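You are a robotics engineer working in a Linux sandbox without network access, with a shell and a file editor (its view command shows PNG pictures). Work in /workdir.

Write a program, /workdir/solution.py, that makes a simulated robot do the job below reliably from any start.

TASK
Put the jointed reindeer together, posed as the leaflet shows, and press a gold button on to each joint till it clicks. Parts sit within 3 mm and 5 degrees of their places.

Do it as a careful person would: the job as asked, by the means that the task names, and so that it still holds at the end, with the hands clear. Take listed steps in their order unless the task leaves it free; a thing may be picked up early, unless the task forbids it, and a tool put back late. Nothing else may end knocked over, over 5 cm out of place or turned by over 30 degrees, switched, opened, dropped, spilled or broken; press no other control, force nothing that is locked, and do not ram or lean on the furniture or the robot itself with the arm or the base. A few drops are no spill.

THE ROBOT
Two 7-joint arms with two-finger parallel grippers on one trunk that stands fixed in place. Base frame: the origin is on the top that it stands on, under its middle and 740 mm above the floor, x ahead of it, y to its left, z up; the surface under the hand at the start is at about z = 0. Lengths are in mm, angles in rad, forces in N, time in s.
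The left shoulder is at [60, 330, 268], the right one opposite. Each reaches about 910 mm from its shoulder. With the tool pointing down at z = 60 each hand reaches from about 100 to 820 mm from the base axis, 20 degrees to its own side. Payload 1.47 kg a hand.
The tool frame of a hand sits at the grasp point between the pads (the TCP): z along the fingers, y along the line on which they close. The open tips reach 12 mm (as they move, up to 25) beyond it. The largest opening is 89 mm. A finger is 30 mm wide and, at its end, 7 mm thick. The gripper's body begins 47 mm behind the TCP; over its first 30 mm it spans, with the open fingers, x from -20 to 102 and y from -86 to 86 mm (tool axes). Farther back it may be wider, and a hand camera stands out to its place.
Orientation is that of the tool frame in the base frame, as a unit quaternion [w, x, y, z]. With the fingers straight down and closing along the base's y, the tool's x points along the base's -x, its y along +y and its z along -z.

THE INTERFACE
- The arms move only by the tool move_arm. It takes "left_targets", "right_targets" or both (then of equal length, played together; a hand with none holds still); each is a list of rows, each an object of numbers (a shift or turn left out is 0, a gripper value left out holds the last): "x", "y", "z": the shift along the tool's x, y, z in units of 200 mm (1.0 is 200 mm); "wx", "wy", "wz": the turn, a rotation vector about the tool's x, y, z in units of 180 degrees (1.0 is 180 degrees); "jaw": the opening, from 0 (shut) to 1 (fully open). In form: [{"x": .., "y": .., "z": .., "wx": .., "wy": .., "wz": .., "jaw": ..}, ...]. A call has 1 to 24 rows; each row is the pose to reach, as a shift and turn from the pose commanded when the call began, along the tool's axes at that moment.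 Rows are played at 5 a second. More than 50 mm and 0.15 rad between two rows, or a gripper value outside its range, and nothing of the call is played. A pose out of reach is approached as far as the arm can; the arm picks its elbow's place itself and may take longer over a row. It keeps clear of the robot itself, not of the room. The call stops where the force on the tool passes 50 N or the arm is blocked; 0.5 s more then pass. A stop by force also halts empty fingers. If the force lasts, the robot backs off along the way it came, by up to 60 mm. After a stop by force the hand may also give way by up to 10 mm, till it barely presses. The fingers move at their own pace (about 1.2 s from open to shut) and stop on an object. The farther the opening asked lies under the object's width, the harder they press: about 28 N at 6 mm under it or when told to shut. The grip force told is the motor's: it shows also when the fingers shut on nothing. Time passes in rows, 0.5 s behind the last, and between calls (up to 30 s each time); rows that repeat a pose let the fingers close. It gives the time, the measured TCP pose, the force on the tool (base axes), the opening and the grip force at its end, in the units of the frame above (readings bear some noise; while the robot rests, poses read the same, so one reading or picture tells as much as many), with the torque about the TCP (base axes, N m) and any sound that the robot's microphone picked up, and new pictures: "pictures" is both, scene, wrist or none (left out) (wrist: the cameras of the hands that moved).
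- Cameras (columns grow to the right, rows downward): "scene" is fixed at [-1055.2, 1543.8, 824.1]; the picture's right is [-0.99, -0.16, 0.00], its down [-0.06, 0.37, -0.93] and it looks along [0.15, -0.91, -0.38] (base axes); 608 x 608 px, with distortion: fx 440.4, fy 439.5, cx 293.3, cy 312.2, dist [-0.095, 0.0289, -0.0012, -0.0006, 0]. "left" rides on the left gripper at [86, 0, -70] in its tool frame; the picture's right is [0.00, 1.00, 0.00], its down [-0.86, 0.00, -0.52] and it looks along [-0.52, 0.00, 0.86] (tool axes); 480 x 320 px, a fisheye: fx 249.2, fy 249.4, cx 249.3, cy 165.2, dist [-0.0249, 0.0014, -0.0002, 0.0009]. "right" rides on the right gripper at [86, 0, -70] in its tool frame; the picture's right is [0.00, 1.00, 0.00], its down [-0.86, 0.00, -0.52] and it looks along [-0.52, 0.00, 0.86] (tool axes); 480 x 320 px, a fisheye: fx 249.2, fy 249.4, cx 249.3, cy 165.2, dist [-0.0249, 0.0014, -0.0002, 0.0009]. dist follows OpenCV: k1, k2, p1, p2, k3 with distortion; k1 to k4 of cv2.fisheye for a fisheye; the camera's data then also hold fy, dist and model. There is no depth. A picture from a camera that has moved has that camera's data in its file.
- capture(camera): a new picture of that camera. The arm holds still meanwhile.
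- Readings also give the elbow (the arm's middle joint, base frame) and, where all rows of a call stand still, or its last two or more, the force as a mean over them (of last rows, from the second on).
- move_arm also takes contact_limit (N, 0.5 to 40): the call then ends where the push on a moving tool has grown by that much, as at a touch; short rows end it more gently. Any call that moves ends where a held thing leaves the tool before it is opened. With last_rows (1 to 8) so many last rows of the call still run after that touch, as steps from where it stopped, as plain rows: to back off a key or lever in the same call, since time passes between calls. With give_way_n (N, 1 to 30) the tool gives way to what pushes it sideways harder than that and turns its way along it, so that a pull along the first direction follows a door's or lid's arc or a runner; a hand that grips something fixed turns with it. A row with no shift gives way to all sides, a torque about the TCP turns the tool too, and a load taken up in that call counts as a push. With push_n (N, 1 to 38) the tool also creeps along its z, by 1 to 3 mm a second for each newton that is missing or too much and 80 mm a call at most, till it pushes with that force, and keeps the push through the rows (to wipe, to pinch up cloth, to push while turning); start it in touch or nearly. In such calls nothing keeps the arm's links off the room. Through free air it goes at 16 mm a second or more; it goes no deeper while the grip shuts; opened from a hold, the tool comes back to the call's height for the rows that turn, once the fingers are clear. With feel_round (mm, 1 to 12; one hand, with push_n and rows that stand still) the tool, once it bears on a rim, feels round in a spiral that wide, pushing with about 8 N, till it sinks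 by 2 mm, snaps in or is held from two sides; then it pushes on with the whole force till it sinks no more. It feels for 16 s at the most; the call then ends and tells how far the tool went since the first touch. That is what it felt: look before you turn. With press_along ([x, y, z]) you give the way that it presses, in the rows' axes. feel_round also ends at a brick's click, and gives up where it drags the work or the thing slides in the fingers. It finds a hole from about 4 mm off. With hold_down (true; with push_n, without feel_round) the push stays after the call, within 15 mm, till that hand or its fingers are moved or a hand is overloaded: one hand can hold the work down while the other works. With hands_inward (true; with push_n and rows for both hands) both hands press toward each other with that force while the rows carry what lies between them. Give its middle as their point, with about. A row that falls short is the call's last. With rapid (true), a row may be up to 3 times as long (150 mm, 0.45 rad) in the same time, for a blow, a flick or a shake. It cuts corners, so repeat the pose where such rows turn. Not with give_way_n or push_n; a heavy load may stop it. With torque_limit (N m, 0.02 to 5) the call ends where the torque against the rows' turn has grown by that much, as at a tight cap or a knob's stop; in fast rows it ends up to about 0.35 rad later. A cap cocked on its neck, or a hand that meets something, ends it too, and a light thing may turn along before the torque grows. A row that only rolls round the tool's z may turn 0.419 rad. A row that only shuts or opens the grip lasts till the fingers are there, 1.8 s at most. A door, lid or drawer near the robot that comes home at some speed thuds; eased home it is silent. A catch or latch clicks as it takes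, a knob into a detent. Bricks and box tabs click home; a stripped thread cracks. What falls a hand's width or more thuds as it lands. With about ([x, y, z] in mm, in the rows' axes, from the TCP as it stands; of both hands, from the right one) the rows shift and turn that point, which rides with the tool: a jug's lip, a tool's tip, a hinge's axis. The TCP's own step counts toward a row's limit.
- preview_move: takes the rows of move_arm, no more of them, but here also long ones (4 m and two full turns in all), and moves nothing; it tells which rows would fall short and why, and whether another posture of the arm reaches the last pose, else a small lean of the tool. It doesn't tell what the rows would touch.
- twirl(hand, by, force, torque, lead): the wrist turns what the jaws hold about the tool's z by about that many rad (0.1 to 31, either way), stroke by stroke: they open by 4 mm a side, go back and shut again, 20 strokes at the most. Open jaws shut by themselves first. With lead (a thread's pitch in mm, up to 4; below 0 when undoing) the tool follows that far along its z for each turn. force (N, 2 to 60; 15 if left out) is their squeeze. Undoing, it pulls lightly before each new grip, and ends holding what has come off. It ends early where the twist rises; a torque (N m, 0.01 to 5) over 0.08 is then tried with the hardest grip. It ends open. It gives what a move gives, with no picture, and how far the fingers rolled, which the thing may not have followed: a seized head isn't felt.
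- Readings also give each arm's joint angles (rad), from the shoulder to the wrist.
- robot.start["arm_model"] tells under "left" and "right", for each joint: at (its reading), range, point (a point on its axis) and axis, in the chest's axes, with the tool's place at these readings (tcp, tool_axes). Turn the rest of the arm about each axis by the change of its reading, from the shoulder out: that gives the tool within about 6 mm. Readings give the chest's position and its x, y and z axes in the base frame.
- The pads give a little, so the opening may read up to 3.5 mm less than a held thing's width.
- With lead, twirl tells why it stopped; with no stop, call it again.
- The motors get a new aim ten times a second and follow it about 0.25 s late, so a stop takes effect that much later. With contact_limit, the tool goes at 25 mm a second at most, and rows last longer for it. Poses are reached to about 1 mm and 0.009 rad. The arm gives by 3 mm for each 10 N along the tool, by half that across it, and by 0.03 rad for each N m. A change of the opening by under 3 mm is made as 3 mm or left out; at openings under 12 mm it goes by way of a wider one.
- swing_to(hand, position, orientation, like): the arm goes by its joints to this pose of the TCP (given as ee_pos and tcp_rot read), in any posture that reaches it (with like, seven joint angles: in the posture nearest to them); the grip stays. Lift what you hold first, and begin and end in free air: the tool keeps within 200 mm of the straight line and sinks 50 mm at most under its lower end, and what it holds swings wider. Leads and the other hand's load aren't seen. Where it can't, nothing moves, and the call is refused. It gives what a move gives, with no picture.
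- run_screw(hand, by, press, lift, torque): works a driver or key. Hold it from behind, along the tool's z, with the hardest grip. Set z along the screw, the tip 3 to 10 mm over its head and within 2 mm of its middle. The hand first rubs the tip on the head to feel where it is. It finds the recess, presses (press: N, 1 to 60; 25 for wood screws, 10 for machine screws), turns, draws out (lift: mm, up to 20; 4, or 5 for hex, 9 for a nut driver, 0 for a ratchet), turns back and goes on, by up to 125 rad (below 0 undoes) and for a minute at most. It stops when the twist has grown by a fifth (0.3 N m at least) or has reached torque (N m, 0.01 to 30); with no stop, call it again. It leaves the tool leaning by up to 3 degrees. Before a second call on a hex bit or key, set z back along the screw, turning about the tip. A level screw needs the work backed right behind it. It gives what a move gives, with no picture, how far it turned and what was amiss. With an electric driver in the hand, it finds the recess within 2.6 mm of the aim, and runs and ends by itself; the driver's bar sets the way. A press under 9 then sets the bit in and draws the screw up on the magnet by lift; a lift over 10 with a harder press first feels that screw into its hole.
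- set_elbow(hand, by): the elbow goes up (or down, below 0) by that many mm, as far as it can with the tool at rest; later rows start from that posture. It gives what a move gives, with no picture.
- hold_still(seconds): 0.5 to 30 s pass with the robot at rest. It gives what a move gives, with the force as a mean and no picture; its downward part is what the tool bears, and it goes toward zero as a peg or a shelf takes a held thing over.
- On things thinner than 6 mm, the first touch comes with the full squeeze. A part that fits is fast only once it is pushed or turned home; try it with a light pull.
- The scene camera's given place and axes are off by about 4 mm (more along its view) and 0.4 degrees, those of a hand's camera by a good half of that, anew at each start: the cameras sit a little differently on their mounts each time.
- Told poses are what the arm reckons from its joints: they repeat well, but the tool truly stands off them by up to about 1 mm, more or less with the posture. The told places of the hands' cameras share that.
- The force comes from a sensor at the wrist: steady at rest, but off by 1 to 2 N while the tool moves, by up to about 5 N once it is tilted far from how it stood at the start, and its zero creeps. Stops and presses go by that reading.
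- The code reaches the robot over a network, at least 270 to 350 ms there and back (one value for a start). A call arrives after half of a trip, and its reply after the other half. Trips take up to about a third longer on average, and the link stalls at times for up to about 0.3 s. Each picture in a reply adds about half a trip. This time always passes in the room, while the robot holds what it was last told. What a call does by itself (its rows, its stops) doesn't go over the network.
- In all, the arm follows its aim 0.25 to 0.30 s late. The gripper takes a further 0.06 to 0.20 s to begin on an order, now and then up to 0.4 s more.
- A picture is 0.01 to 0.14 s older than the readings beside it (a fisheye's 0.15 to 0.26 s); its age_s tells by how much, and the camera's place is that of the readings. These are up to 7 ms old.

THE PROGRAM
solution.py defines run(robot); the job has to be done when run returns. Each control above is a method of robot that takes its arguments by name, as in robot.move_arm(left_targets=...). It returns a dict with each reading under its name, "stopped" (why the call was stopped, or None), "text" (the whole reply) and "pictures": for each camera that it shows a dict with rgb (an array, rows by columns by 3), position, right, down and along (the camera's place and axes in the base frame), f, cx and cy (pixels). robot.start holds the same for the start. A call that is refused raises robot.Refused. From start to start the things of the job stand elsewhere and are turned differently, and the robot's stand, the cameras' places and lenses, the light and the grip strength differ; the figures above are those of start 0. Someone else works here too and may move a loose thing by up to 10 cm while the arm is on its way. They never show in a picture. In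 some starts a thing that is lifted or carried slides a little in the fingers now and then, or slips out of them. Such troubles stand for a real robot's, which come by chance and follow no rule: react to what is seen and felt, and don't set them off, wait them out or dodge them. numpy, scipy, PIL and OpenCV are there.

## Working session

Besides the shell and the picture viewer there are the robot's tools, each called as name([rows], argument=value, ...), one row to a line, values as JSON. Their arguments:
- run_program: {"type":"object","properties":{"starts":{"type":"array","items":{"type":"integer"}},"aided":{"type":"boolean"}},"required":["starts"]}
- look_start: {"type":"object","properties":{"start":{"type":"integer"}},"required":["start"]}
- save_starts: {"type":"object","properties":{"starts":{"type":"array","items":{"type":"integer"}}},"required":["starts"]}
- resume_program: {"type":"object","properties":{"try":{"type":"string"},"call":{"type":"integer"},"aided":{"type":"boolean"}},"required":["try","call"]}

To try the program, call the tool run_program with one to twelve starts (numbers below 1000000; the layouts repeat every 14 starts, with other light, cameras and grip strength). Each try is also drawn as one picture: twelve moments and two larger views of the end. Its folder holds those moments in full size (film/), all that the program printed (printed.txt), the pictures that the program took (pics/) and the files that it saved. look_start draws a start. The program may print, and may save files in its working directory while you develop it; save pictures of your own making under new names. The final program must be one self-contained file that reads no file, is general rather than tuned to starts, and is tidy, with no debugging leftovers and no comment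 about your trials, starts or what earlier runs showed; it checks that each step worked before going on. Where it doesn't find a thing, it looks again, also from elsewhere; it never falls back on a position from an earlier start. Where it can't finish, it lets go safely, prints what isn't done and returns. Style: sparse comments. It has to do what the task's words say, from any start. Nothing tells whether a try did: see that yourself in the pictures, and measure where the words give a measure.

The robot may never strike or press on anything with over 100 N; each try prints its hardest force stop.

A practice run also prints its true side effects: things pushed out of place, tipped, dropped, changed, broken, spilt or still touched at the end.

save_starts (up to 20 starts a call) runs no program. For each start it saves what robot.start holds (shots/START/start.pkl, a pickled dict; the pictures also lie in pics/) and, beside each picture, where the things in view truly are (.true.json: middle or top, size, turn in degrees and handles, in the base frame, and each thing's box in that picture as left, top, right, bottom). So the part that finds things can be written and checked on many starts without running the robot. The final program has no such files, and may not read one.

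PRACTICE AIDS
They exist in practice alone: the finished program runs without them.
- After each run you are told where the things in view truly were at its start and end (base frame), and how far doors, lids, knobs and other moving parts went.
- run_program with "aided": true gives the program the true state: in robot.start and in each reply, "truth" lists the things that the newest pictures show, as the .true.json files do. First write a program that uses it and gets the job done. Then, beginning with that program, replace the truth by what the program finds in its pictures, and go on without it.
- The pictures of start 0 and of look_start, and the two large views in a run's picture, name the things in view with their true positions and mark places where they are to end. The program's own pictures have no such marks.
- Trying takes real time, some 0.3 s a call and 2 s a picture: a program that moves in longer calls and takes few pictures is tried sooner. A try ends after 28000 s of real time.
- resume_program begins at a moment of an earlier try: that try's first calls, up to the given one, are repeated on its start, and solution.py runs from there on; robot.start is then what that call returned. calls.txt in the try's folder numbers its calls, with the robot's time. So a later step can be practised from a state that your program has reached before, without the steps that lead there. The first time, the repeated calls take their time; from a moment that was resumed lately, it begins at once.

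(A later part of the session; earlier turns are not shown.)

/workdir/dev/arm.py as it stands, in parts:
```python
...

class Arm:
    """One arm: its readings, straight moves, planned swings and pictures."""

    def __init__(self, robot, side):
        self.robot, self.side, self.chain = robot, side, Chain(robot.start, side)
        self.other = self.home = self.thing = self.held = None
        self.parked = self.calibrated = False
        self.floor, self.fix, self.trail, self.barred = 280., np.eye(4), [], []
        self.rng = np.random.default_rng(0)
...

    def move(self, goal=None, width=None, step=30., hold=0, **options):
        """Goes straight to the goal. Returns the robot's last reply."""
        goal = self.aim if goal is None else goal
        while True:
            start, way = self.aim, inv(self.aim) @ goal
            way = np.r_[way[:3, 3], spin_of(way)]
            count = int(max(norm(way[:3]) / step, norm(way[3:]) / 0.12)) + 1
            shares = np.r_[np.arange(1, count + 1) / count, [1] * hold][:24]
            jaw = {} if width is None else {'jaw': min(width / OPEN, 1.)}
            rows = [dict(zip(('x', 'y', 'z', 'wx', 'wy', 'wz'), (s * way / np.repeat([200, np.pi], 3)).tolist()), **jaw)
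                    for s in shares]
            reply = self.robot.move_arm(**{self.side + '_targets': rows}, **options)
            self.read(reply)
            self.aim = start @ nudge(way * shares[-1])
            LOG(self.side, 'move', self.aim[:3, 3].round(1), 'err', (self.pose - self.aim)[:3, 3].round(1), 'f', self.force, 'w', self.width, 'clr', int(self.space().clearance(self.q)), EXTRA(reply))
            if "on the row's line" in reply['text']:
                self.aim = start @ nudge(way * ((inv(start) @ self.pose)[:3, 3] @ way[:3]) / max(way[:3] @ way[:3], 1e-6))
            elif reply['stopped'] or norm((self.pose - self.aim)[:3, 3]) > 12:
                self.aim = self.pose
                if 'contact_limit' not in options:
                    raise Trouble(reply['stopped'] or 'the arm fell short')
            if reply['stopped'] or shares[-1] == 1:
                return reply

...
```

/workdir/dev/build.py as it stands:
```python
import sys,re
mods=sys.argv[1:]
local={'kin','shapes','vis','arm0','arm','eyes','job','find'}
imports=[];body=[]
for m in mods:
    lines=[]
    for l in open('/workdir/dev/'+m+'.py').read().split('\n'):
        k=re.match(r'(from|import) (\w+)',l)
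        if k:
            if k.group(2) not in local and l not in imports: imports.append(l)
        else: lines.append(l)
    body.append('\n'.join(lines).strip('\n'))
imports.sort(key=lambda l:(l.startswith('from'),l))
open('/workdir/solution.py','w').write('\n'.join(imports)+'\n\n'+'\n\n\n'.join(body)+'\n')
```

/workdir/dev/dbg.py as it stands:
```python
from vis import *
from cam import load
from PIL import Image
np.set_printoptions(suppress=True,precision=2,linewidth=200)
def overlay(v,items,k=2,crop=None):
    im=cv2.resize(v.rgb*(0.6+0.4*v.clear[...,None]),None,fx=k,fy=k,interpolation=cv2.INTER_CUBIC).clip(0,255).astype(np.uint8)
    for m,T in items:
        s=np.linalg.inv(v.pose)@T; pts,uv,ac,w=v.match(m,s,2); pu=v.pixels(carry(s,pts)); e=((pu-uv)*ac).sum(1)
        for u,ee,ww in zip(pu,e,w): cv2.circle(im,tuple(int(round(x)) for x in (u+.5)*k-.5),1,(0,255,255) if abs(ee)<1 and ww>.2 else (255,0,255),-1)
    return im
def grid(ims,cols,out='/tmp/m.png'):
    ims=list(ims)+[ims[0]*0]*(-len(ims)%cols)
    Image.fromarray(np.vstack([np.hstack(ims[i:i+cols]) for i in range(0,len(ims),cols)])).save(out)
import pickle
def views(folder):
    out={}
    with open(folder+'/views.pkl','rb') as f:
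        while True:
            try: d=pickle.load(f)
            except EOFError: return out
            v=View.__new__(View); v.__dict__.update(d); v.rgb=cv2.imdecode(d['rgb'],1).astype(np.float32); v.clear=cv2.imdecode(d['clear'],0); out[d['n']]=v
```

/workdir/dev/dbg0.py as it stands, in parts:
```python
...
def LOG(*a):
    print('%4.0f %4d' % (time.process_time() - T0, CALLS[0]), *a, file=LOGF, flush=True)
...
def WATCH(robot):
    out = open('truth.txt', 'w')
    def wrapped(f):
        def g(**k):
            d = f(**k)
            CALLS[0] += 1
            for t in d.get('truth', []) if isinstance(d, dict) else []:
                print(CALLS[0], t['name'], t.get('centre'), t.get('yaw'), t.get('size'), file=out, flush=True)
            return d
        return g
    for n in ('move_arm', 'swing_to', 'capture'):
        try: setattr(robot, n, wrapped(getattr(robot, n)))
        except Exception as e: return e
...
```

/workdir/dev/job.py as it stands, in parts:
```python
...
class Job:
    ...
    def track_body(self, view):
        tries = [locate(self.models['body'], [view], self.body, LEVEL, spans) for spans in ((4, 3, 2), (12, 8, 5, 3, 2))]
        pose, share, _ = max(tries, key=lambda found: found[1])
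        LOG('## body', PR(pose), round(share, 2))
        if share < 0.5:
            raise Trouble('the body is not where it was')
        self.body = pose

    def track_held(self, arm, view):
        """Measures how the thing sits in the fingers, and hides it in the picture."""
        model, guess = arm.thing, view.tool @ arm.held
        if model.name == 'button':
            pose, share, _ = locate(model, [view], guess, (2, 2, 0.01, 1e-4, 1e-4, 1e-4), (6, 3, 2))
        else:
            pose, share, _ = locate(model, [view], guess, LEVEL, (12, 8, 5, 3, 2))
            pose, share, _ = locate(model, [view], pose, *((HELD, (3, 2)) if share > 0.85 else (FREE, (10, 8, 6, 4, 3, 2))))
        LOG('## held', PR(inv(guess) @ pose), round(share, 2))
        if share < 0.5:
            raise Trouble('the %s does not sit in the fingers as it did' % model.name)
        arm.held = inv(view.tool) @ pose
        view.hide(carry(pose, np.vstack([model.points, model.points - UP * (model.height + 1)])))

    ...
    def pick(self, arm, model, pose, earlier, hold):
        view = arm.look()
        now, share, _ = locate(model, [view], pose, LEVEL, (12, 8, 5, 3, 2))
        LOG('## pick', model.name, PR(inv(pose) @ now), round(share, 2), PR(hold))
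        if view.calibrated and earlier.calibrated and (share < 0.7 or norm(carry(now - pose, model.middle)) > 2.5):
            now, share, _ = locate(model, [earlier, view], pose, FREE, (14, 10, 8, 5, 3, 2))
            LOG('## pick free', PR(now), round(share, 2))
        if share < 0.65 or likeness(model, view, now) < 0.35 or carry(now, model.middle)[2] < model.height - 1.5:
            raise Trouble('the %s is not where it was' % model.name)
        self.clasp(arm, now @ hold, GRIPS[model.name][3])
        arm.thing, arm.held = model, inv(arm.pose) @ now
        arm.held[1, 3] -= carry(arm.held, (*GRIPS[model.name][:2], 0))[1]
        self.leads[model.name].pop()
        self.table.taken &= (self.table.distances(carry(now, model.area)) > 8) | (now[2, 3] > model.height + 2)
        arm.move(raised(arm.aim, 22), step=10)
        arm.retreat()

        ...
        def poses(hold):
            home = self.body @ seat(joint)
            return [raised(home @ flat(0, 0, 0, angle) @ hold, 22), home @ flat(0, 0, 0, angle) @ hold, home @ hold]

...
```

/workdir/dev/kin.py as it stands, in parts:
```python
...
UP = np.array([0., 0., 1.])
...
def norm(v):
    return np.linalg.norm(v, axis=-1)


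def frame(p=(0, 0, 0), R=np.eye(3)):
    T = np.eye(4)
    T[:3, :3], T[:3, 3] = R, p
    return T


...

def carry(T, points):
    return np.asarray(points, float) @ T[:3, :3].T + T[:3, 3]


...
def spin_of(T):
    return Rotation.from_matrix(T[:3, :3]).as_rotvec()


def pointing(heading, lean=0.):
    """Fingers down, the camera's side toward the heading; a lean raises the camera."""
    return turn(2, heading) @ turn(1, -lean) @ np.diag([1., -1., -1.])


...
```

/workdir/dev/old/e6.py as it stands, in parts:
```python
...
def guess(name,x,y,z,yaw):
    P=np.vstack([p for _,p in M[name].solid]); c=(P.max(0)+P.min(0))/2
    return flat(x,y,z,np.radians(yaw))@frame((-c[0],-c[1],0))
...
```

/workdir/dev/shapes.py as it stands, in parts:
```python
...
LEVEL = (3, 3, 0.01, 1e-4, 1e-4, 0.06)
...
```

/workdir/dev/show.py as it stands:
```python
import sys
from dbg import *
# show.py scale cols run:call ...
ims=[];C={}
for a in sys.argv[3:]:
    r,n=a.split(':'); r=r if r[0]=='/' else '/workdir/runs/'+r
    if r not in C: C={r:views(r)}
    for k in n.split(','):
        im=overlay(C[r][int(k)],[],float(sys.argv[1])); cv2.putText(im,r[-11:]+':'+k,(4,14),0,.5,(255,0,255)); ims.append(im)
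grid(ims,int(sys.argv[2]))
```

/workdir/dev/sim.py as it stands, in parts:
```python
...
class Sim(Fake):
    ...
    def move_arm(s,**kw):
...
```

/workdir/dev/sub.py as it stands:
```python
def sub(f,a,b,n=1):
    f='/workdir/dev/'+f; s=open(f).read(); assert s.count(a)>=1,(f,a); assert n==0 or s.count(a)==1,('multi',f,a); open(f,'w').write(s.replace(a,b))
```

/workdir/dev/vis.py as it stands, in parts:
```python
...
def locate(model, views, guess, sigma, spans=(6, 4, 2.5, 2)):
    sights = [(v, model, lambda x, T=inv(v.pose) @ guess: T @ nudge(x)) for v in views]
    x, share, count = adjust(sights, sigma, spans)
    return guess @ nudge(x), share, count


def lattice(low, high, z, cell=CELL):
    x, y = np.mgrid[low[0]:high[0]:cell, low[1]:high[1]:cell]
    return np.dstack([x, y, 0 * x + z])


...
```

View /tmp/m.png

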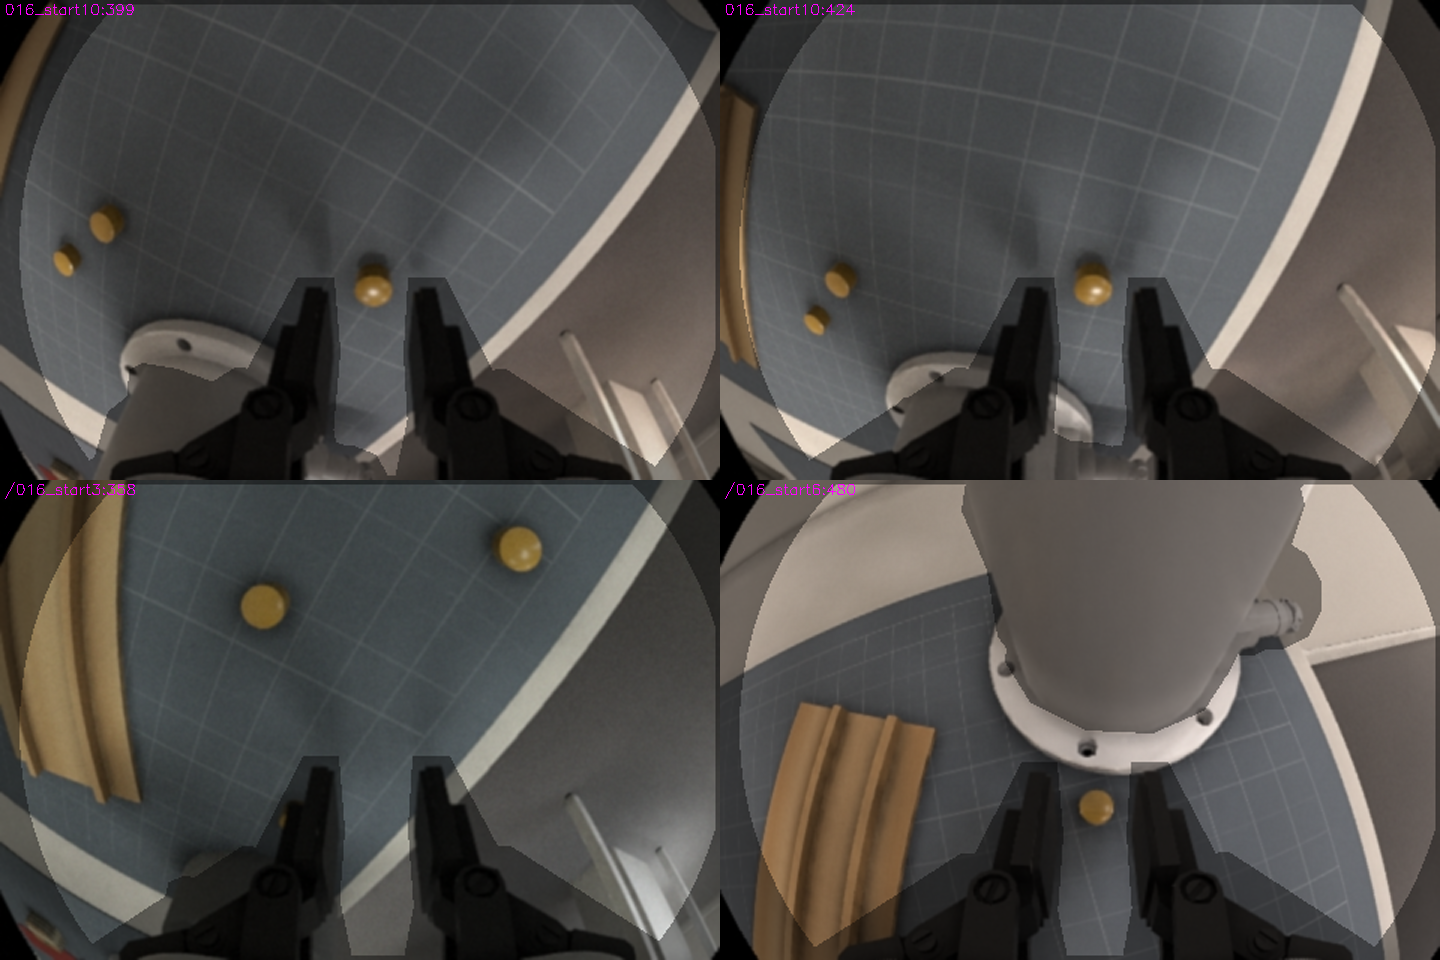

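```bash
cd /workdir/dev; cat > e10.py <<'E'
from arm import *
import re
def rows_to(arm, poses, jaw):
    out=[]
    for P in poses:
        w=inv(arm.pose)@P; w=np.r_[w[:3,3],spin_of(w)]/np.repeat([200,np.pi],3)
        out.append(dict(zip(('x','y','z','wx','wy','wz'),w.tolist()),jaw=jaw))
    return out
def run(robot):
    arm=Arm(robot,'right'); arm.other=Arm(robot,'left')
    c=np.array([60,-330,0.]); a=1.18; u=np.array([np.cos(a),np.sin(a),0])
    first=True
    for lean,dh,z,jaw in [(0.9,0,28,.3),(0.9,0,50,.3),(0.9,0,28,0.2),(0.9,0,28,0.),(0.9,0,28,1.),(0.6,0,28,.3),(0.3,0,28,.3),(1.1,0,26,.3),(1.25,0,24,.3),(0.9,.3,28,.3),(0.9,-.3,28,.3),(0.9,-.7,28,.3),(0.9,-1.2,28,.3),(0.3,-1.5,28,.3),(0,-3.1,28,.3),(-.25,-3.1,28,.3),(-.42,-3.1,28,.3),(-.6,-3.1,28,.3)]:
        R=pointing(a+np.pi+dh,lean)
        r=robot.preview_move(right_targets=rows_to(arm,[frame(c+u*170+UP*z,R),frame(c+u*60+UP*z,R)],jaw))
        LOG(lean,dh,z,jaw,r['text'][:600] if first else re.findall(r'row \d: [^)]*',r['text'])); first=False
E
python3 build.py kin shapes vis arm dbg0 e10
```

```text
(no output)
```

resume_program(try="016_start6", call=368)

```text
start 6: the program ran to its end; ended at 616 s after 18 calls; force stops 0; side effects: none; picture: runs/017_start6/film.png
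truly, at the start (base frame, mm): reindeer body middle [208.0, 11.0, 7.0], turned -98.0 degrees; reindeer hind leg middle [192.0, 385.0, 14.0], turned -85.0 degrees; reindeer hind leg middle [201.0, 272.0, 14.0], turned -85.0 degrees; reindeer foreleg middle [196.0, 328.0, 14.0], turned -85.0 degrees; reindeer foreleg middle [205.0, 214.0, 14.0], turned -85.0 degrees; reindeer tail middle [253.0, -197.0, 14.0], turned -115.0 degrees; reindeer head middle [227.0, -290.0, 14.0], turned -115.0 degrees; snap button middle [20.0, -75.0, 5.0], turned -105.0 degrees; snap button middle [71.0, 189.0, 5.0], turned -54.0 degrees; snap button middle [95.0, -182.0, 5.0], turned -53.0 degrees; snap button middle [25.0, 257.0, 5.0], turned -110.0 degrees; snap button middle [90.0, -257.0, 5.0], turned -89.0 degrees; snap button middle [25.0, 215.0, 5.0], turned -80.0 degrees; leaflet middle [511.0, -23.0, 131.0], turned -94.0 degrees; ribbed rest middle [198.0, 300.0, 6.0], turned 5.0 degrees; ribbed rest middle [241.0, -253.0, 6.0], turned -25.0 degrees
truly, at the end (base frame, mm): reindeer body middle [209.0, 11.0, 7.0], turned -98.0 degrees; reindeer hind leg middle [153.0, 40.0, 5.0], turned -97.0 degrees; reindeer hind leg middle [166.0, 89.0, 5.0], turned -120.0 degrees; reindeer foreleg middle [145.0, -57.0, 5.0], turned -73.0 degrees; reindeer foreleg middle [146.0, -5.0, 5.0], turned -97.0 degrees; reindeer tail middle [249.0, 85.0, 6.0], turned -49.0 degrees; reindeer head middle [250.0, -89.0, 6.0], turned -108.0 degrees; snap button middle [20.0, -75.0, 5.0], turned -105.0 degrees; snap button middle [219.0, -53.0, 13.0], turned 125.0 degrees; snap button middle [235.0, 72.0, 14.0], turned 96.0 degrees; snap button middle [25.0, 257.0, 5.0], turned -110.0 degrees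; snap button middle [90.0, -257.0, 5.0], turned -89.0 degrees; snap button middle [25.0, 215.0, 5.0], turned -80.0 degrees; ribbed rest middle [241.0, -253.0, 6.0], turned -25.0 degrees; ribbed rest middle [198.0, 300.0, 6.0], turned 5.0 degrees; leaflet middle [511.0, -23.0, 131.0], turned -94.0 degrees
```

```bash
cd /workdir/runs; cat 017_start6/log.txt | cut -c1-500
```

```text
   0    0 0.9 0 28 0.3 right hand would fall short: row 2 (row 2: the arm would meet the robot's body; short by 34.0 mm and 0.0 rad; no clear posture reaches the last pose from here)
   0    0 0.9 0 50 0.3 ["row 2: the arm would meet the robot's body; short by 44.0 mm and 0.0 rad; no clear posture reaches the last pose from here"]
   0    0 0.9 0 28 0.2 ["row 2: the arm would meet the robot's body; short by 34.0 mm and 0.0 rad; no clear posture reaches the last pose from here"]
   0    0 0.9 0 28 0.0 ["row 2: the arm would meet the robot's body; short by 34.0 mm and 0.0 rad; no clear posture reaches the last pose from here"]
   0    0 0.9 0 28 1.0 ["row 2: the arm would meet the robot's body; short by 34.0 mm and 0.0 rad; no clear posture reaches the last pose from here"]
   0    0 0.6 0 28 0.3 ["row 2: the arm would meet the robot's body; short by 49.0 mm and 0.0 rad; no clear posture reaches the last pose from here"]
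   0    0 0.3 0 28 0.3 ["row 2: the arm would meet the robot's body; short by 98.0 mm and 0.0 rad; no clear posture reaches the last pose from here"]
   0    0 1.1 0 26 0.3 ["row 2: the arm would meet the robot's body; short by 37.0 mm and 0.0 rad; no clear posture reaches the last pose from here"]
   0    0 1.25 0 24 0.3 ["row 2: the arm would meet the robot's body; short by 40.0 mm and 0.0 rad; no clear posture reaches the last pose from here"]
   0    0 0.9 0.3 28 0.3 ["row 2: the arm would meet the robot's body; short by 32.0 mm and 0.0 rad; no clear posture reaches the last pose from here"]
   0    0 0.9 -0.3 28 0.3 ["row 2: the arm would meet the robot's body; short by 38.0 mm and 0.0 rad; no clear posture reaches the last pose from here"]
   0    0 0.9 -0.7 28 0.3 ["row 2: the arm would meet the robot's body; short by 41.0 mm and 0.0 rad; no clear posture reaches the last pose from here"]
   0    0 0.9 -1.2 28 0.3 ["row 2: the arm would meet the robot's body; short by 53.0 mm and 0.0 rad; no clear posture reaches the last pose from here"]
   0    0 0.3 -1.5 28 0.3 ["row 1: the arm would meet the robot's body; short by 3.0 mm and 0.122 rad; no clear posture reaches the last pose from here"]
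   0    0 0 -3.1 28 0.3 ["row 1: the arm would meet the robot's body; short by 6.0 mm and 0.576 rad; no clear posture reaches the last pose from here"]
   0    0 -0.25 -3.1 28 0.3 ["row 2: the arm would meet the robot's body; short by 84.0 mm and 0.0 rad; no clear posture reaches the last pose from here"]
   0    0 -0.42 -3.1 28 0.3 ["row 2: the arm would meet the robot's body; short by 70.0 mm and 0.0 rad; no clear posture reaches the last pose from here"]
   0    0 -0.6 -3.1 28 0.3 ["row 2: the arm would meet the robot's body; short by 49.0 mm and 0.0 rad; no clear posture reaches the last pose from here"]
```

```bash
cd /workdir/dev; cat > e10.py <<'E'
from arm import *
import re
def rows_to(arm, poses):
    out=[]
    for P in poses:
        w=inv(arm.pose)@P; w=np.r_[w[:3,3],spin_of(w)]/np.repeat([200,np.pi],3)
        out.append(dict(zip(('x','y','z','wx','wy','wz'),w.tolist())))
    return out
def run(robot):
    arm=Arm(robot,'right'); arm.other=Arm(robot,'left')
    c=np.array([60,-330,0.]); a=1.18; u=np.array([np.cos(a),np.sin(a),0])
    def lim(lean,dh,z):
        R=pointing(a+np.pi+dh,lean)
        t=robot.preview_move(right_targets=rows_to(arm,[frame(c+u*170+UP*z,R),frame(c+u*60+UP*z,R)]))['text']
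        k=re.search(r'row (\d): (.*?); short by ([\d.]+)',t)
        return 'ok' if not k else '%d%s'%(60+float(k.group(3)),'' if k.group(1)=='2' and 'body' in k.group(2) else '?')
    for w in (27,88,55,0):
        arm.move(width=w,hold=6)
        for lean in (0.6,0.75,0.9,1.1,-0.6):
            LOG('w',w,'lean',lean,[(z,lim(lean,0 if lean>0 else -3.1,z)) for z in ((10,20,28,36,50,70,100,140) if lean in (0.9,) else (20,28,50))])
E
python3 build.py kin shapes vis arm dbg0 e10
```

```text
(no output)
```

resume_program(try="016_start6", call=368)

```text
start 6: the program ran to its end; ended at 646 s after 84 calls; force stops 0; side effects: none; picture: runs/018_start6/film.png
truly, at the start (base frame, mm): reindeer body middle [208.0, 11.0, 7.0], turned -98.0 degrees; reindeer hind leg middle [192.0, 385.0, 14.0], turned -85.0 degrees; reindeer hind leg middle [201.0, 272.0, 14.0], turned -85.0 degrees; reindeer foreleg middle [196.0, 328.0, 14.0], turned -85.0 degrees; reindeer foreleg middle [205.0, 214.0, 14.0], turned -85.0 degrees; reindeer tail middle [253.0, -197.0, 14.0], turned -115.0 degrees; reindeer head middle [227.0, -290.0, 14.0], turned -115.0 degrees; snap button middle [20.0, -75.0, 5.0], turned -105.0 degrees; snap button middle [71.0, 189.0, 5.0], turned -54.0 degrees; snap button middle [95.0, -182.0, 5.0], turned -53.0 degrees; snap button middle [25.0, 257.0, 5.0], turned -110.0 degrees; snap button middle [90.0, -257.0, 5.0], turned -89.0 degrees; snap button middle [25.0, 215.0, 5.0], turned -80.0 degrees; leaflet middle [511.0, -23.0, 131.0], turned -94.0 degrees; ribbed rest middle [198.0, 300.0, 6.0], turned 5.0 degrees; ribbed rest middle [241.0, -253.0, 6.0], turned -25.0 degrees
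truly, at the end (base frame, mm): reindeer body middle [209.0, 11.0, 7.0], turned -98.0 degrees; reindeer hind leg middle [153.0, 40.0, 5.0], turned -97.0 degrees; reindeer hind leg middle [166.0, 89.0, 5.0], turned -120.0 degrees; reindeer foreleg middle [145.0, -57.0, 5.0], turned -73.0 degrees; reindeer foreleg middle [146.0, -5.0, 5.0], turned -97.0 degrees; reindeer tail middle [249.0, 85.0, 6.0], turned -49.0 degrees; reindeer head middle [250.0, -89.0, 6.0], turned -108.0 degrees; snap button middle [20.0, -75.0, 5.0], turned -105.0 degrees; snap button middle [219.0, -53.0, 13.0], turned 125.0 degrees; snap button middle [235.0, 72.0, 14.0], turned 96.0 degrees; snap button middle [25.0, 257.0, 5.0], turned -110.0 degrees; snap button middle [90.0, -257.0, 5.0], turned -89.0 degrees; snap button middle [25.0, 215.0, 5.0], turned -80.0 degrees; ribbed rest middle [241.0, -253.0, 6.0], turned -25.0 degrees; ribbed rest middle [198.0, 300.0, 6.0], turned 5.0 degrees; leaflet middle [511.0, -23.0, 131.0], turned -94.0 degrees
```

```bash
cd /workdir/runs; cat 018_start6/log.txt | cut -c1-300
```

```text
   0    0 right move [ 124.5 -180.1   59.4] err [-0.1  0.  -0. ] f [0.1 0.2 0.2] w 26.9 clr 60 time: 612.9
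   0    0 w 27 lean 0.6 [(20, '109'), (28, '111'), (50, '109')]
   0    0 w 27 lean 0.75 [(20, '89'), (28, '91'), (50, '103')]
   0    0 w 27 lean 0.9 [(10, '72'), (20, '83'), (28, '94'), (36, '103'), (50, '104'), (70, '104'), (100, '132'), (140, '147')]
   0    0 w 27 lean 1.1 [(20, '84'), (28, '100'), (50, '104')]
   0    0 w 27 lean -0.6 [(20, '83'), (28, '109'), (50, '100')]
   0    0 right move [ 124.5 -180.1   59.4] err [-0.1 -0.1 -0.1] f [0.1 0.2 0.1] w 88.4 clr 60 time: 622.1
   0    0 w 88 lean 0.6 [(20, '109'), (28, '111'), (50, '109')]
   0    0 w 88 lean 0.75 [(20, '89'), (28, '89'), (50, '89')]
   0    0 w 88 lean 0.9 [(10, '72'), (20, '77'), (28, '86'), (36, '87'), (50, '87'), (70, '86'), (100, '132'), (140, '147')]
   0    0 w 88 lean 1.1 [(20, '78'), (28, '86'), (50, '86')]
   0    0 w 88 lean -0.6 [(20, '78'), (28, '81'), (50, '95')]
   0    0 right move [ 124.5 -180.1   59.4] err [-0.1 -0.1 -0.2] f [0.1 0.4 0.1] w 55.3 clr 60 time: 630.9
   0    0 w 55 lean 0.6 [(20, '109'), (28, '111'), (50, '109')]
   0    0 w 55 lean 0.75 [(20, '89'), (28, '89'), (50, '100')]
   0    0 w 55 lean 0.9 [(10, '72'), (20, '83'), (28, '92'), (36, '100'), (50, '100'), (70, '100'), (100, '132'), (140, '147')]
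   0    0 w 55 lean 1.1 [(20, '83'), (28, '98'), (50, '100')]
   0    0 w 55 lean -0.6 [(20, '81'), (28, '107'), (50, '97')]
   0    0 right move [ 124.5 -180.1   59.4] err [-0.1 -0.1 -0.2] f [0.3 0.2 0.4] w 0.0 clr 60 time: 640.0
   0    0 w 0 lean 0.6 [(20, '109'), (28, '111'), (50, '109')]
   0    0 w 0 lean 0.75 [(20, '89'), (28, '89'), (50, '101')]
   0    0 w 0 lean 0.9 [(10, '72'), (20, '83'), (28, '92'), (36, '101'), (50, '103'), (70, '103'), (100, '132'), (140, '147')]
   0    0 w 0 lean 1.1 [(20, '83'), (28, '100'), (50, '103')]
   0    0 w 0 lean -0.6 [(20, '83'), (28, '107'), (50, '100')]
```

```bash
cd /workdir/dev; python3 - <<'E'
from sub import sub
sub('kin.py','''def carry(T''','''def backed(T, by):
    return T @ frame(-UP * by)


def carry(T''')
sub('arm.py','''class Arm:''','''def row(way):
    return dict(zip(('x', 'y', 'z', 'wx', 'wy', 'wz'), (way / np.repeat([200, np.pi], 3)).tolist()))


class Arm:''')
sub('arm.py','''            start, way = self.aim, inv(self.aim) @ goal
            way = np.r_[way[:3, 3], spin_of(way)]
''','''            start, way = self.aim, self.way_to(goal)
''')
sub('arm.py','''            rows = [dict(zip(('x', 'y', 'z', 'wx', 'wy', 'wz'), (s * way / np.repeat([200, np.pi], 3)).tolist()), **jaw)
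                    for s in shares]
            reply = self.robot.move_arm(**{self.side + '_targets': rows}, **options)
''','''            reply = self.robot.move_arm(**{self.side + '_targets': [row(s * way) | jaw for s in shares]}, **options)
''')
sub('arm.py','''    def move(self''','''    def way_to(self, goal):
        way = inv(self.aim) @ goal
        return np.r_[way[:3, 3], spin_of(way)]

    def reaches(self, *poses):
        reply = self.robot.preview_move(**{self.side + '_targets': [row(self.way_to(pose)) for pose in poses]})
        LOG('preview', poses[-1][:3, 3], reply['text'][:200])
        return 'short by' not in reply['text']

    def move(self''')
sub('arm.py',"elif reply['stopped'] or norm((self.pose - self.aim)[:3, 3]) > 12:","elif reply['stopped'] or 'short by' in reply['text'] or norm((self.pose - self.aim)[:3, 3]) > 12:")
sub('vis.py','''def lattice(''','''def relocate(model, view, guess, sigma=LEVEL):
    """Pose and share of edges met for a thing that is at or near the guess."""
    tries = [locate(model, [view], guess, sigma, spans)[:2] for spans in ((4, 3, 2), (12, 8, 5, 3, 2))]
    return max(tries, key=lambda found: found[1])


def lattice(''')
sub('job.py','''        tries = [locate(self.models['body'], [view], self.body, LEVEL, spans) for spans in ((4, 3, 2), (12, 8, 5, 3, 2))]
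        pose, share, _ = max(tries, key=lambda found: found[1])
''','''        pose, share = relocate(self.models['body'], view, self.body)
''')
sub('job.py','''            pose, share, _ = locate(model, [view], guess, (2, 2, 0.01, 1e-4, 1e-4, 1e-4), (6, 3, 2))
        else:
            pose, share, _ = locate(model, [view], guess, LEVEL, (12, 8, 5, 3, 2))
''','''            pose, share = relocate(model, view, guess, (2, 2, 0.01, 1e-4, 1e-4, 1e-4))
        else:
            pose, share = relocate(model, view, guess)
''')
sub('job.py','''        now, share, _ = locate(model, [view], pose, LEVEL, (12, 8, 5, 3, 2))
''','''        now, share = relocate(model, view, pose)
''')
sub('dbg0.py',"for n in ('move_arm', 'swing_to', 'capture'):","for n in ('move_arm', 'swing_to', 'capture', 'preview_move'):")
E
cd /workdir/runs; for r in 016_start3 016_start4 016_start10 016_start6; do echo $r; grep -E "## (held|thread|push)" $r/log.txt | cut -c6-90 | sed 's/tilt//; s/  */ /g' | awk '{printf "%s | ", $0} /push|thread/ {print ""}' | cut -c1-230; done | head -90
```

```text
016_start3
 70 ## held [ 1.19 0.96 -0.07] yaw -3.0 [0.3 0.1] 0.97 |  73 ## held [-0.06 -0.04 -0.06] yaw 0.0 [ 0.1 -0. ] 0.97 |  76 ## thread 0 0 7.902135866302618 [0.27 0.06] | 
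 78 ## held [-0.02 0.03 -0.02] yaw 0.0 [ 0. -0.1] 0.98 |  81 ## thread 0 0 8.015357717898297 [ 0.69 -0.27] | 
 83 ## held [-0.04 -0.03 -0.04] yaw 0.0 [0.1 0. ] 0.98 |  86 ## thread 0 0 0.26650067672159494 [ 0.17 -0.45] | 
 108 ## held [ 1.55 0.46 -0.19] yaw -3.8 [-0.2 0.1] 0.95 |  116 ## held [-0.11 -0.03 -0.14] yaw 0.1 [ 0.1 -0.1] 1.0 |  119 ## thread 0 0 -0.044456950660784145 [-0.6 -0.54] | 
 142 ## held [-0.12 -0.1 -0.04] yaw 0.2 [-0.1 0.2] 1.0 |  146 ## held [-0.05 0.03 0.02] yaw 0.1 [0. 0.] 1.0 |  149 ## thread 0 0 -0.057237185968695314 [ 0.52 -0. ] | 
 170 ## held [-0.4 -0.12 -0.69] yaw 0.1 [-0. -0.2] 0.99 |  179 ## held [ 0.06 0.31 -0.27] yaw -0.1 [0.2 0.2] 0.98 |  182 ## thread 0 0 0.16439334755094848 [-0.38 0.15] | 
 201 ## held [ 0.12 -0.12 -0. ] yaw -0.0 [ 0.1 -0.1] 0.98 |  204 ## held [-0.07 0.07 -0.01] yaw -0.1 [ 0.1 -0. ] 1.0 |  207 ## thread 0 0 7.836488500169491 [0.43 0.23] | 
 209 ## held [-0.05 0.01 -0.01] yaw -0.0 [0. 0.] 0.98 |  212 ## thread 0 0 0.7331899286591756 [ 0.4 -0.07] | 
 241 ## held [0.51 0.4 0.05] yaw 0.1 [-0. -0.3] 0.98 |  244 ## held [-0.02 -0.03 0.03] yaw -0.0 [-0.1 0.1] 0.99 |  247 ## thread 0 0 -0.10207394600120878 [0.19 0.25] | 
 270 ## held [-0.14 -0.07 -0. ] yaw -0.0 [-0. 0.] 0.89 |  274 ## held [-0.06 -0.29 -0. ] yaw -0.0 [ 0. -0.] 0.89 |  277 ## thread 0 0 1.3015439585859028 [ 0.64 -0.01] | 
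 278 ## push [ 0.64 -0.21 0.2 ] [-3.2 -0.2 7.1] snap | 
 302 ## held [ 0.06 -0.15 -0. ] yaw -0.0 [ 0. -0.] 0.91 |  306 ## held [ 0.44 0.14 -0. ] yaw -0.0 [0. 0.] 0.54 |  309 ## thread 0 0 1.099708862384496 [ 0.44 -0.25] | 
 310 ## push [0.74 0.05 0.1 ] [-2.4 0.2 10.6] snap | 
 331 ## held [-0.1 -0.08 -0. ] yaw -0.0 [-0. -0.] 0.97 |  335 ## held [ 0.13 0.15 -0. ] yaw -0.0 [-0. -0.] 1.0 |  338 ## thread 0 0 1.0987061452635132 [0.29 0.16] | 
 339 ## push [0.69 0.66 0.1 ] [-2. -0.1 10.7] snap | 
 393 ## held [ 0.23 0.15 -0. ] yaw -0.0 [-0. -0.] 0.97 |  397 ## held [0.19 0.2 0. ] yaw 0.0 [0. 0.] 0.72 |  400 ## thread 0 0 1.1995098580020311 [0.44 0.3 ] | 
 401 ## push [0.84 0.3 0.1 ] [-1.1 0.1 12.8] snap | 
 447 ## held [-0.18 0.04 0. ] yaw 0.0 [-0. -0.] 0.89 |  458 ## held [-0.08 -0.21 -0. ] yaw -0.0 [-0. 0.] 0.85 |  461 ## thread 0 0 1.8009085180860538 [ 0.32 -0.59] | 
 462 ## push [ 0.82 -0.49 0.2 ] [-2.7 0.1 9.5] snap | 
 496 ## held [ 0.22 0.09 -0. ] yaw -0.0 [0. 0.] 0.94 |  508 ## held [-0.08 -0.26 -0. ] yaw -0.0 [0. 0.] 0.89 |  511 ## thread 0 0 1.5986432646356974 [-0.02 -0.38] | 
 512 ## push [-0.12 -0.28 0.7 ] [-1.7 0.8 10.3] snap | 
016_start4
 68 ## held [ 0.88 1.03 -0.25] yaw -3.4 [-0.1 -0.1] 0.98 |  77 ## held [ 0.06 0.14 -0.12] yaw 0.2 [-0.1 0. ] 0.99 |  80 ## thread 0 0 -0.3375671207472415 [-0.43 0.11] | 
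 100 ## held [ 1.76 1.05 -0.14] yaw -3.7 [0.1 0.2] 0.98 |  107 ## held [-0.06 -0.06 -0.13] yaw 0.1 [-0.1 -0. ] 0.97 |  110 ## thread 0 0 0.12615433541384036 [-0.07 -0.31] | 
 130 ## held [ 0.15 -0.12 -0.19] yaw -0.6 [-0.1 0.2] 1.0 |  137 ## held [ 0.05 0.01 -0.03] yaw 0.0 [-0.1 -0. ] 0.98 |  140 ## thread 0 0 0.08153586990925632 [0.59 0.33] | 
 159 ## held [-0.89 0.34 -0.54] yaw 0.6 [ 0.2 -0.2] 0.99 |  167 ## held [-0. 0.22 -0.15] yaw 0.0 [0.1 0.1] 1.0 |  170 ## thread 0 0 0.09531411690702996 [-0.24 -0.11] | 
 187 ## held [0.51 0.45 0.01] yaw 0.7 [ 0. -0.3] 0.94 |  192 ## held [ 0.06 -0.45 -0.31] yaw -0.0 [0.1 0.1] 0.71 |  195 ## thread 0 0 7.927022536683658 [-0.19 -0.48] | 
 197 ## held [-0.03 -0.1 -0.12] yaw -0.1 [ 0.1 -0.4] 0.67 |  200 ## thread 0 0 7.773435631132994 [-0.03 0.23] | 
 202 ## held [ 0. -0.2 -0.18] yaw -0.1 [-0.5 0.1] 0.62 |  205 ## thread 0 0 7.0366945685700735 [ 0.03 -0.03] | 
 207 ## held [-0.04 -0.22 -0.29] yaw -0.2 [-1.1 -0.1] 0.71 |  210 ## thread 0.8 0.0 7.030028085789951 [ 0.16 -0.65] | 
 212 ## held [ 0.1 -0.38 -0.21] yaw 0.1 [-0.1 0.4] 0.67 |  215 ## thread -0.8 0.0 0.367138363576327 [0.37 0.16] | 
 234 ## held [0.21 0.24 0.06] yaw 0.1 [-0.1 -0.1] 0.96 |  239 ## held [ 0.02 -0.05 0.04] yaw 0.0 [ 0.1 -0. ] 0.93 |  242 ## thread 0 0 0.3598752382555155 [0.32 0.05] | 
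 264 ## held [-0.05 0.25 -0. ] yaw -0.0 [ 0. -0.] 0.81 |  268 ## held [ 0. 0.13 -0. ] yaw -0.0 [-0. -0.] 0.89 |  271 ## thread 0 0 1.3999488686959864 [-0.19 -0. ] | 
 272 ## push [-0.09 -0.2 0.3 ] [-0.9 -1.2 6.5] snap | 
 295 ## held [-0.24 -0.07 -0. ] yaw -0.0 [-0. -0.] 0.94 |  299 ## held [-0.21 -0.36 -0. ] yaw -0.0 [-0. -0.] 0.53 |  302 ## thread 0 0 1.2003397678777787 [0.68 0.29] | 
 303 ## push [0.88 0.29 0.2 ] [-3. -0.4 7.8] snap | 
 328 ## held [ 0.24 -0.09 -0. ] yaw -0.0 [0. 0.] 0.97 |  331 ## held [-0.05 -0.13 -0. ] yaw -0.0 [-0. 0.] 1.0 |  334 ## thread 0 0 0.8993296211383139 [0.23 0.08] | 
 335 ## push [0.03 0.68 0.1 ] [-1.3 -0.7 8. ] snap | 
 358 ## held [ 0.26 0.11 -0. ] yaw -0.0 [-0. 0.] 0.72 |  362 ## held [ 0.17 -0.12 -0. ] yaw -0.0 [-0. 0.] 1.0 |  365 ## thread 0 0 1.0007273577241023 [ 0.27 -0.23] | 
 366 ## push [-0.03 0.37 -0.1 ] [-1.7 -0.3 8. ] snap | 
 389 ## held [-0.15 0.12 -0. ] yaw -0.0 [-0. -0.] 0.97 |  394 ## held [-0.13 -0.05 -0. ] yaw -0.0 [-0. -0.] 0.78 |  397 ## thread 0 0 1.3003779562329285 [-0.03 0.16] | 
 398 ## push [0.17 0.16 0.1 ] [-1.2 0.2 6.3] snap | 
 449 ## held [-0.23 -0.16 -0. ] yaw -0.0 [-0. -0.] 0.94 |  456 ## held [-0.07 0.1 0. ] yaw 0.0 [-0. 0.] 0.78 |  459 ## thread 0 0 1.2008557181179143 [ 0.06 -0.39] | 
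 460 ## push [-0.04 -0.29 0.3 ] [-1.9 0. 7.5] snap | 
016_start10
 70 ## held [ 1.25 1.26 -0.33] yaw -3.4 [ 0. -0.3] 0.99 |  74 ## held [-0.08 0.26 -0.18] yaw 0.3 [-0. 0.1] 0.98 |  77 ## thread 0 0 -0.09517510104914706 [-0.11 0.46] | 
 95 ## held [ 1.33 0.69 -0.1 ] yaw -3.7 [-0.1 0.1] 0.97 |  98 ## held [-0.07 0.05 0.02] yaw 0.0 [-0. -0.] 0.97 |  101 ## thread 0 0 7.73592940449452 [ 0.12 -0.74] | 
 103 ## held [-0.05 -0.08 -0.07] yaw 0.1 [0.1 0.1] 0.98 |  106 ## thread 0 0 -0.08844241805969588 [-0.38 0.21] | 
 123 ## held [-0.45 -0.44 -0.16] yaw 0.4 [0.2 0.2] 1.0 |  126 ## held [0.04 0.1 0.06] yaw -0.0 [0.2 0. ] 0.99 |  129 ## thread 0 0 7.65543622014302 [ 0.74 -0.28] | 
 131 ## held [-0.01 0.06 0.07] yaw -0.0 [0.1 0. ] 1.0 |  134 ## thread 0 0 7.810566973077702 [ 0.62 -0.74] | 
 136 ## held [-0.01 -0. 0.02] yaw 0.0 [-0.1 0. ] 0.99 |  139 ## thread 0 0 0.7002057373068453 [ 0.74 -0.27] | 
 157 ## held [-0.24 -0.3 -0.21] yaw 0.0 [-0.4 0. ] 0.97 |  162 ## held [-0.01 0.06 0.03] yaw 0.0 [-0.3 0. ] 1.0 |  165 ## thread 0 0 -0.12257583772374403 [-0.12 0.16] | 
 189 ## held [ 0.16 -0.1 0.04] yaw 0.4 [ 0. -0.4] 0.98 |  195 ## held [ 0. 0.08 -0.02] yaw 0.1 [0.1 0.1] 0.9 |  198 ## thread 0 0 0.03159370750139345 [-0.23 0.12] | 
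 222 ## held [ 0.1 -0.09 0.07] yaw 0.0 [0. 0.1] 1.0 |  230 ## held [1.29 2.81 2.99] yaw -0.2 [-0.9 -3.7] 0.98 |  233 ## thread 0 0 7.726536230358207 [ 0.25 -0.34] | 
 235 ## held [-0.01 0.02 0.04] yaw 0.0 [-0.1 -0.1] 0.96 |  238 ## thread 0 0 8.44409817404632 [0.36 0.44] | 
 240 ## held [-0.02 0.01 0.13] yaw 0.0 [-0.1 -0.3] 0.96 |  243 ## thread 0 0 7.8009597462745965 [0.22 0.11] | 
 245 ## held [-0. 0.01 0.06] yaw -0.0 [-0.1 -0.1] 0.96 |  248 ## thread 0.8 0.0 2.0766869516399744 [0.42 0.06] | 
 275 ## held [-0.02 0.1 -0. ] yaw -0.0 [0. 0.] 0.97 |  281 ## held [ 0.13 0.23 -0. ] yaw -0.0 [ 0. -0.] 0.97 |  284 ## thread 0 0 0.9999879271205501 [-0.42 0.86] | 
 285 ## push [-0.22 0.56 0.1 ] [-0.9 -2.3 6.8] snap | 
 310 ## held [ 0.16 -0.11 -0. ] yaw -0.0 [-0. -0.] 0.82 |  318 ## held [-0.18 -0.06 0. ] yaw -0.0 [-0. -0.] 0.67 |  321 ## thread 0 0 1.39955130140941 [0.35 0.59] | 
 322 ## push [0.65 0.59 0.3 ] [-1.4 -2.5 7.5] snap | 
 370 ## held [ 0.13 0.21 -0. ] yaw -0.0 [-0. -0.] 0.78 |  376 ## held [ 0.12 -0.36 -0. ] yaw -0.0 [ 0. -0.] 0.76 |  379 ## thread 0 0 0.9985056311939005 [0.98 0.13] | 
 380 ## push [ 0.58 -0.27 -0. ] [0.6 2.4 7. ] snap | 
 530 ## held [-0.05 0.34 -0. ] yaw -0.0 [ 0. -0.] 1.0 |  536 ## held [0.19 0.26 0. ] yaw 0.0 [ 0. -0.] 0.95 |  539 ## thread 0 0 0.3962085163188931 [ 0.05 -0.16] | 
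 540 ## push [ 0.05 -0.46 -0.4 ] [-0.9 3.9 9.2] snap | 
 584 ## held [-0.01 0.16 -0. ] yaw -0.0 [0. 0.] 0.91 |  590 ## held [-0. 0.15 -0. ] yaw -0.0 [0. 0.] 0.88 |  593 ## thread 0 0 1.3995163762497924 [ 0.49 -0.21] | 
 594 ## push [ 0.29 -0.61 0.3 ] [-0.3 3.1 7.8] snap | 
 640 ## held [ 0.2 -0.13 -0. ] yaw -0.0 [-0. 0.] 0.75 |  643 ## held [-0.15 -0.05 -0. ] yaw -0.0 [-0. -0.] 0.8 |  646 ## thread 0 0 0.7994640262104724 [ 0.79 -0.66] | 
 647 ## push [ 0.39 0.14 -0. ] [ 0.7 -1.8 6.4] snap | 
016_start6
 68 ## held [ 0.87 0.71 -0.15] yaw -2.7 [-0.1 0.1] 0.94 |  73 ## held [-0.01 0.06 -0.01] yaw -0.0 [ 0.1 -0. ] 0.97 |  76 ## thread 0 0 -0.13611344229670763 [ 0.28 -0.34] | 
 96 ## held [ 0.81 1.09 -0.09] yaw -2.9 [-0. 0.1] 0.93 |  105 ## held [-0.11 0.14 0.04] yaw 0.2 [ 0.1 -0. ] 0.97 |  108 ## thread 0 0 6.902078010924821 [ 0.18 -0.77] | 
 110 ## held [-0.01 0.05 0.08] yaw 0.0 [0. 0.] 0.99 |  113 ## thread 0 0 7.565858643006205 [ 0.1 -0.69] | 
 115 ## held [0.01 0.03 0.06] yaw 0.0 [-0. 0.] 0.99 |  118 ## thread 0 0 0.0012236869050390453 [0.34 0.08] | 
 137 ## held [-0.54 -0.35 0.01] yaw 0.6 [0. 0.1] 0.98 |  144 ## held [-0.01 0.1 0.09] yaw 0.0 [0.1 0. ] 0.99 |  147 ## thread 0 0 0.0034847020658972383 [ 0.72 -0.11] | 
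 171 ## held [-0.6 0.09 -0.05] yaw 0.6 [-0.1 0.2] 0.96 |  178 ## held [0.05 0.1 0.05] yaw -0.1 [-0.1 0. ] 1.0 |  181 ## thread 0 0 7.086231728340447 [-0.08 -0.83] | 
 183 ## held [0.02 0.03 0.05] yaw -0.0 [-0.1 0. ] 1.0 |  186 ## thread 0 0 0.024640122928175856 [ 0.19 -0.15] | 
 205 ## held [0.33 0.18 0.26] yaw 0.4 [0.6 0.1] 0.79 |  208 ## held [-0.05 -0.03 0.01] yaw -0.1 [-0.1 0. ] 1.0 |  211 ## thread 0 0 0.32606172064810934 [-0.2 0.37] | 
 232 ## held [ 0.3 -0.29 -0.24] yaw 0.2 [ 0. -0.1] 0.93 |  240 ## held [-0.05 0.03 0.04] yaw -0.1 [-0. -0.] 0.98 |  243 ## thread 0 0 7.669942511638695 [ 0.07 -0.23] | 
 245 ## held [-0. 0.01 0.02] yaw -0.0 [-0. 0.] 0.98 |  248 ## thread 0 0 7.987916609655251 [0.26 0.43] | 
 250 ## held [-0.01 -0.02 0.01] yaw -0.0 [-0. -0.1] 0.98 |  253 ## thread 0 0 7.7764511576213415 [0.2 0.11] | 
 255 ## held [-0.03 0.04 0.05] yaw -0.0 [-0. 0.] 0.98 |  258 ## thread 0.8 0.0 7.518685335556462 [0.18 0.59] | 
 260 ## held [ 0. -0.01 -0.01] yaw -0.0 [ 0. -0.] 0.98 |  263 ## thread -0.8 0.0 8.806396923414923 [0.35 0.03] | 
 265 ## held [-0.02 0.03 0.07] yaw -0.0 [-0.1 -0.1] 0.98 |  268 ## thread 0.0 0.8 7.83660593214076 [0.28 0.79] | 
 270 ## held [-0. 0.01 0.02] yaw -0.0 [-0. -0.] 0.98 |  273 ## thread 0.0 -0.8 8.551104958434234 [-0.43 -0.05] | 
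 275 ## held [0. 0. 0.02] yaw -0.0 [-0. -0.] 0.98 |  278 ## thread 1.6 0.0 0.25718354629932705 [-0.27 -0.48] | 
 302 ## held [ 0.08 0.1 -0. ] yaw -0.0 [0. 0.] 1.0 |  309 ## held [ 0.12 0.02 -0. ] yaw -0.0 [-0. 0.] 0.71 |  312 ## thread 0 0 1.1001595413231442 [-0. 0.15] | 
 313 ## push [-0.1 0.25 0.2 ] [-0.8 -0.6 5.1] snap | 
 339 ## held [ 0.21 0.03 -0. ] yaw -0.0 [ 0. -0.] 0.92 |  346 ## held [-0.06 -0.26 -0. ] yaw -0.0 [ 0. -0.] 0.67 |  349 ## thread 0 0 1.0001645021821588 [0.1 0.43] | 
```

```bash
cd /workdir/dev; cat e9.py | tail -25; python3 show.py 1.3 3 016_start4:192,299,268 016_start3:306 016_start6:240,205
```

```text
    def see():
        v=arm.look(); g=v.tool@arm.held
        lv,_,_=locate(m,[v],g,LEVEL,(8,5,3,2)); P,s,_=locate(m,[v],lv,(3,3,1,.03,.03,.05),(4,3,2,2)); arm.held=inv(v.tool)@P
        v.hide(carry(P,np.vstack([m.points,m.points-UP*5])))
        B0,_,_=locate(job.trunk,[v],job.body,LEVEL,(8,5,3,2)); job.body=B0; B,s2,_=locate(job.trunk,[v],B0,(3,3,1,.004,.004,.05),(3,2,2))
        LOG('## see part',PR(P),'pegL',(B0@seat(0))[:3,3],'pegF',(B@seat(0))[:3,3],'hole-pegF',(P-B@seat(0))[:3,3])
        return B@seat(0)
    for mode in ('orbit','straight'):
      for rad,ang in [(0,0),(1,0),(1,90),(1,180),(1,270),(1.7,45),(1.7,135),(1.7,225),(1.7,315)][:9 if mode=='orbit' else 5]:
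        H=see(); off=rad*np.array([np.cos(np.radians(ang)),np.sin(np.radians(ang)),0])
        goal=frame(H[:3,3]+off-(arm.aim@arm.held)[:3,3])@arm.aim
        arm.move(raised(goal,10.5),hold=1)
        if mode=='orbit':
            A=arm.aim; rows=[]
            for k in range(1,25):
                rr=0.9*min(1,(24-k)/4); d=A[:3,:3].T@[rr*np.cos(k*np.pi/2.5),rr*np.sin(k*np.pi/2.5),-k*0.23]
                rows.append(dict(zip('xyz',(d/200).tolist())))
            rep=robot.move_arm(right_targets=rows,contact_limit=5.); arm.read(rep)
            arm.aim=raised(A,(arm.pose-A)[2,3]) if rep['stopped'] else raised(A,-24*.23)
            LOG('## orbit',(arm.pose-goal)[:3,3],arm.force,EXTRA(rep)[:50])
            if not rep['stopped']: arm.move(raised(goal,.5),step=1.5,contact_limit=5.)
        else: arm.move(raised(goal,.5),step=1.,contact_limit=7.)
        LOG('## RESULT',mode,off[:2],(arm.pose-goal)[:3,3],arm.force)
        see()
        arm.move(raised(arm.aim,13-(arm.pose-goal)[2,3]),step=3,hold=1)
```

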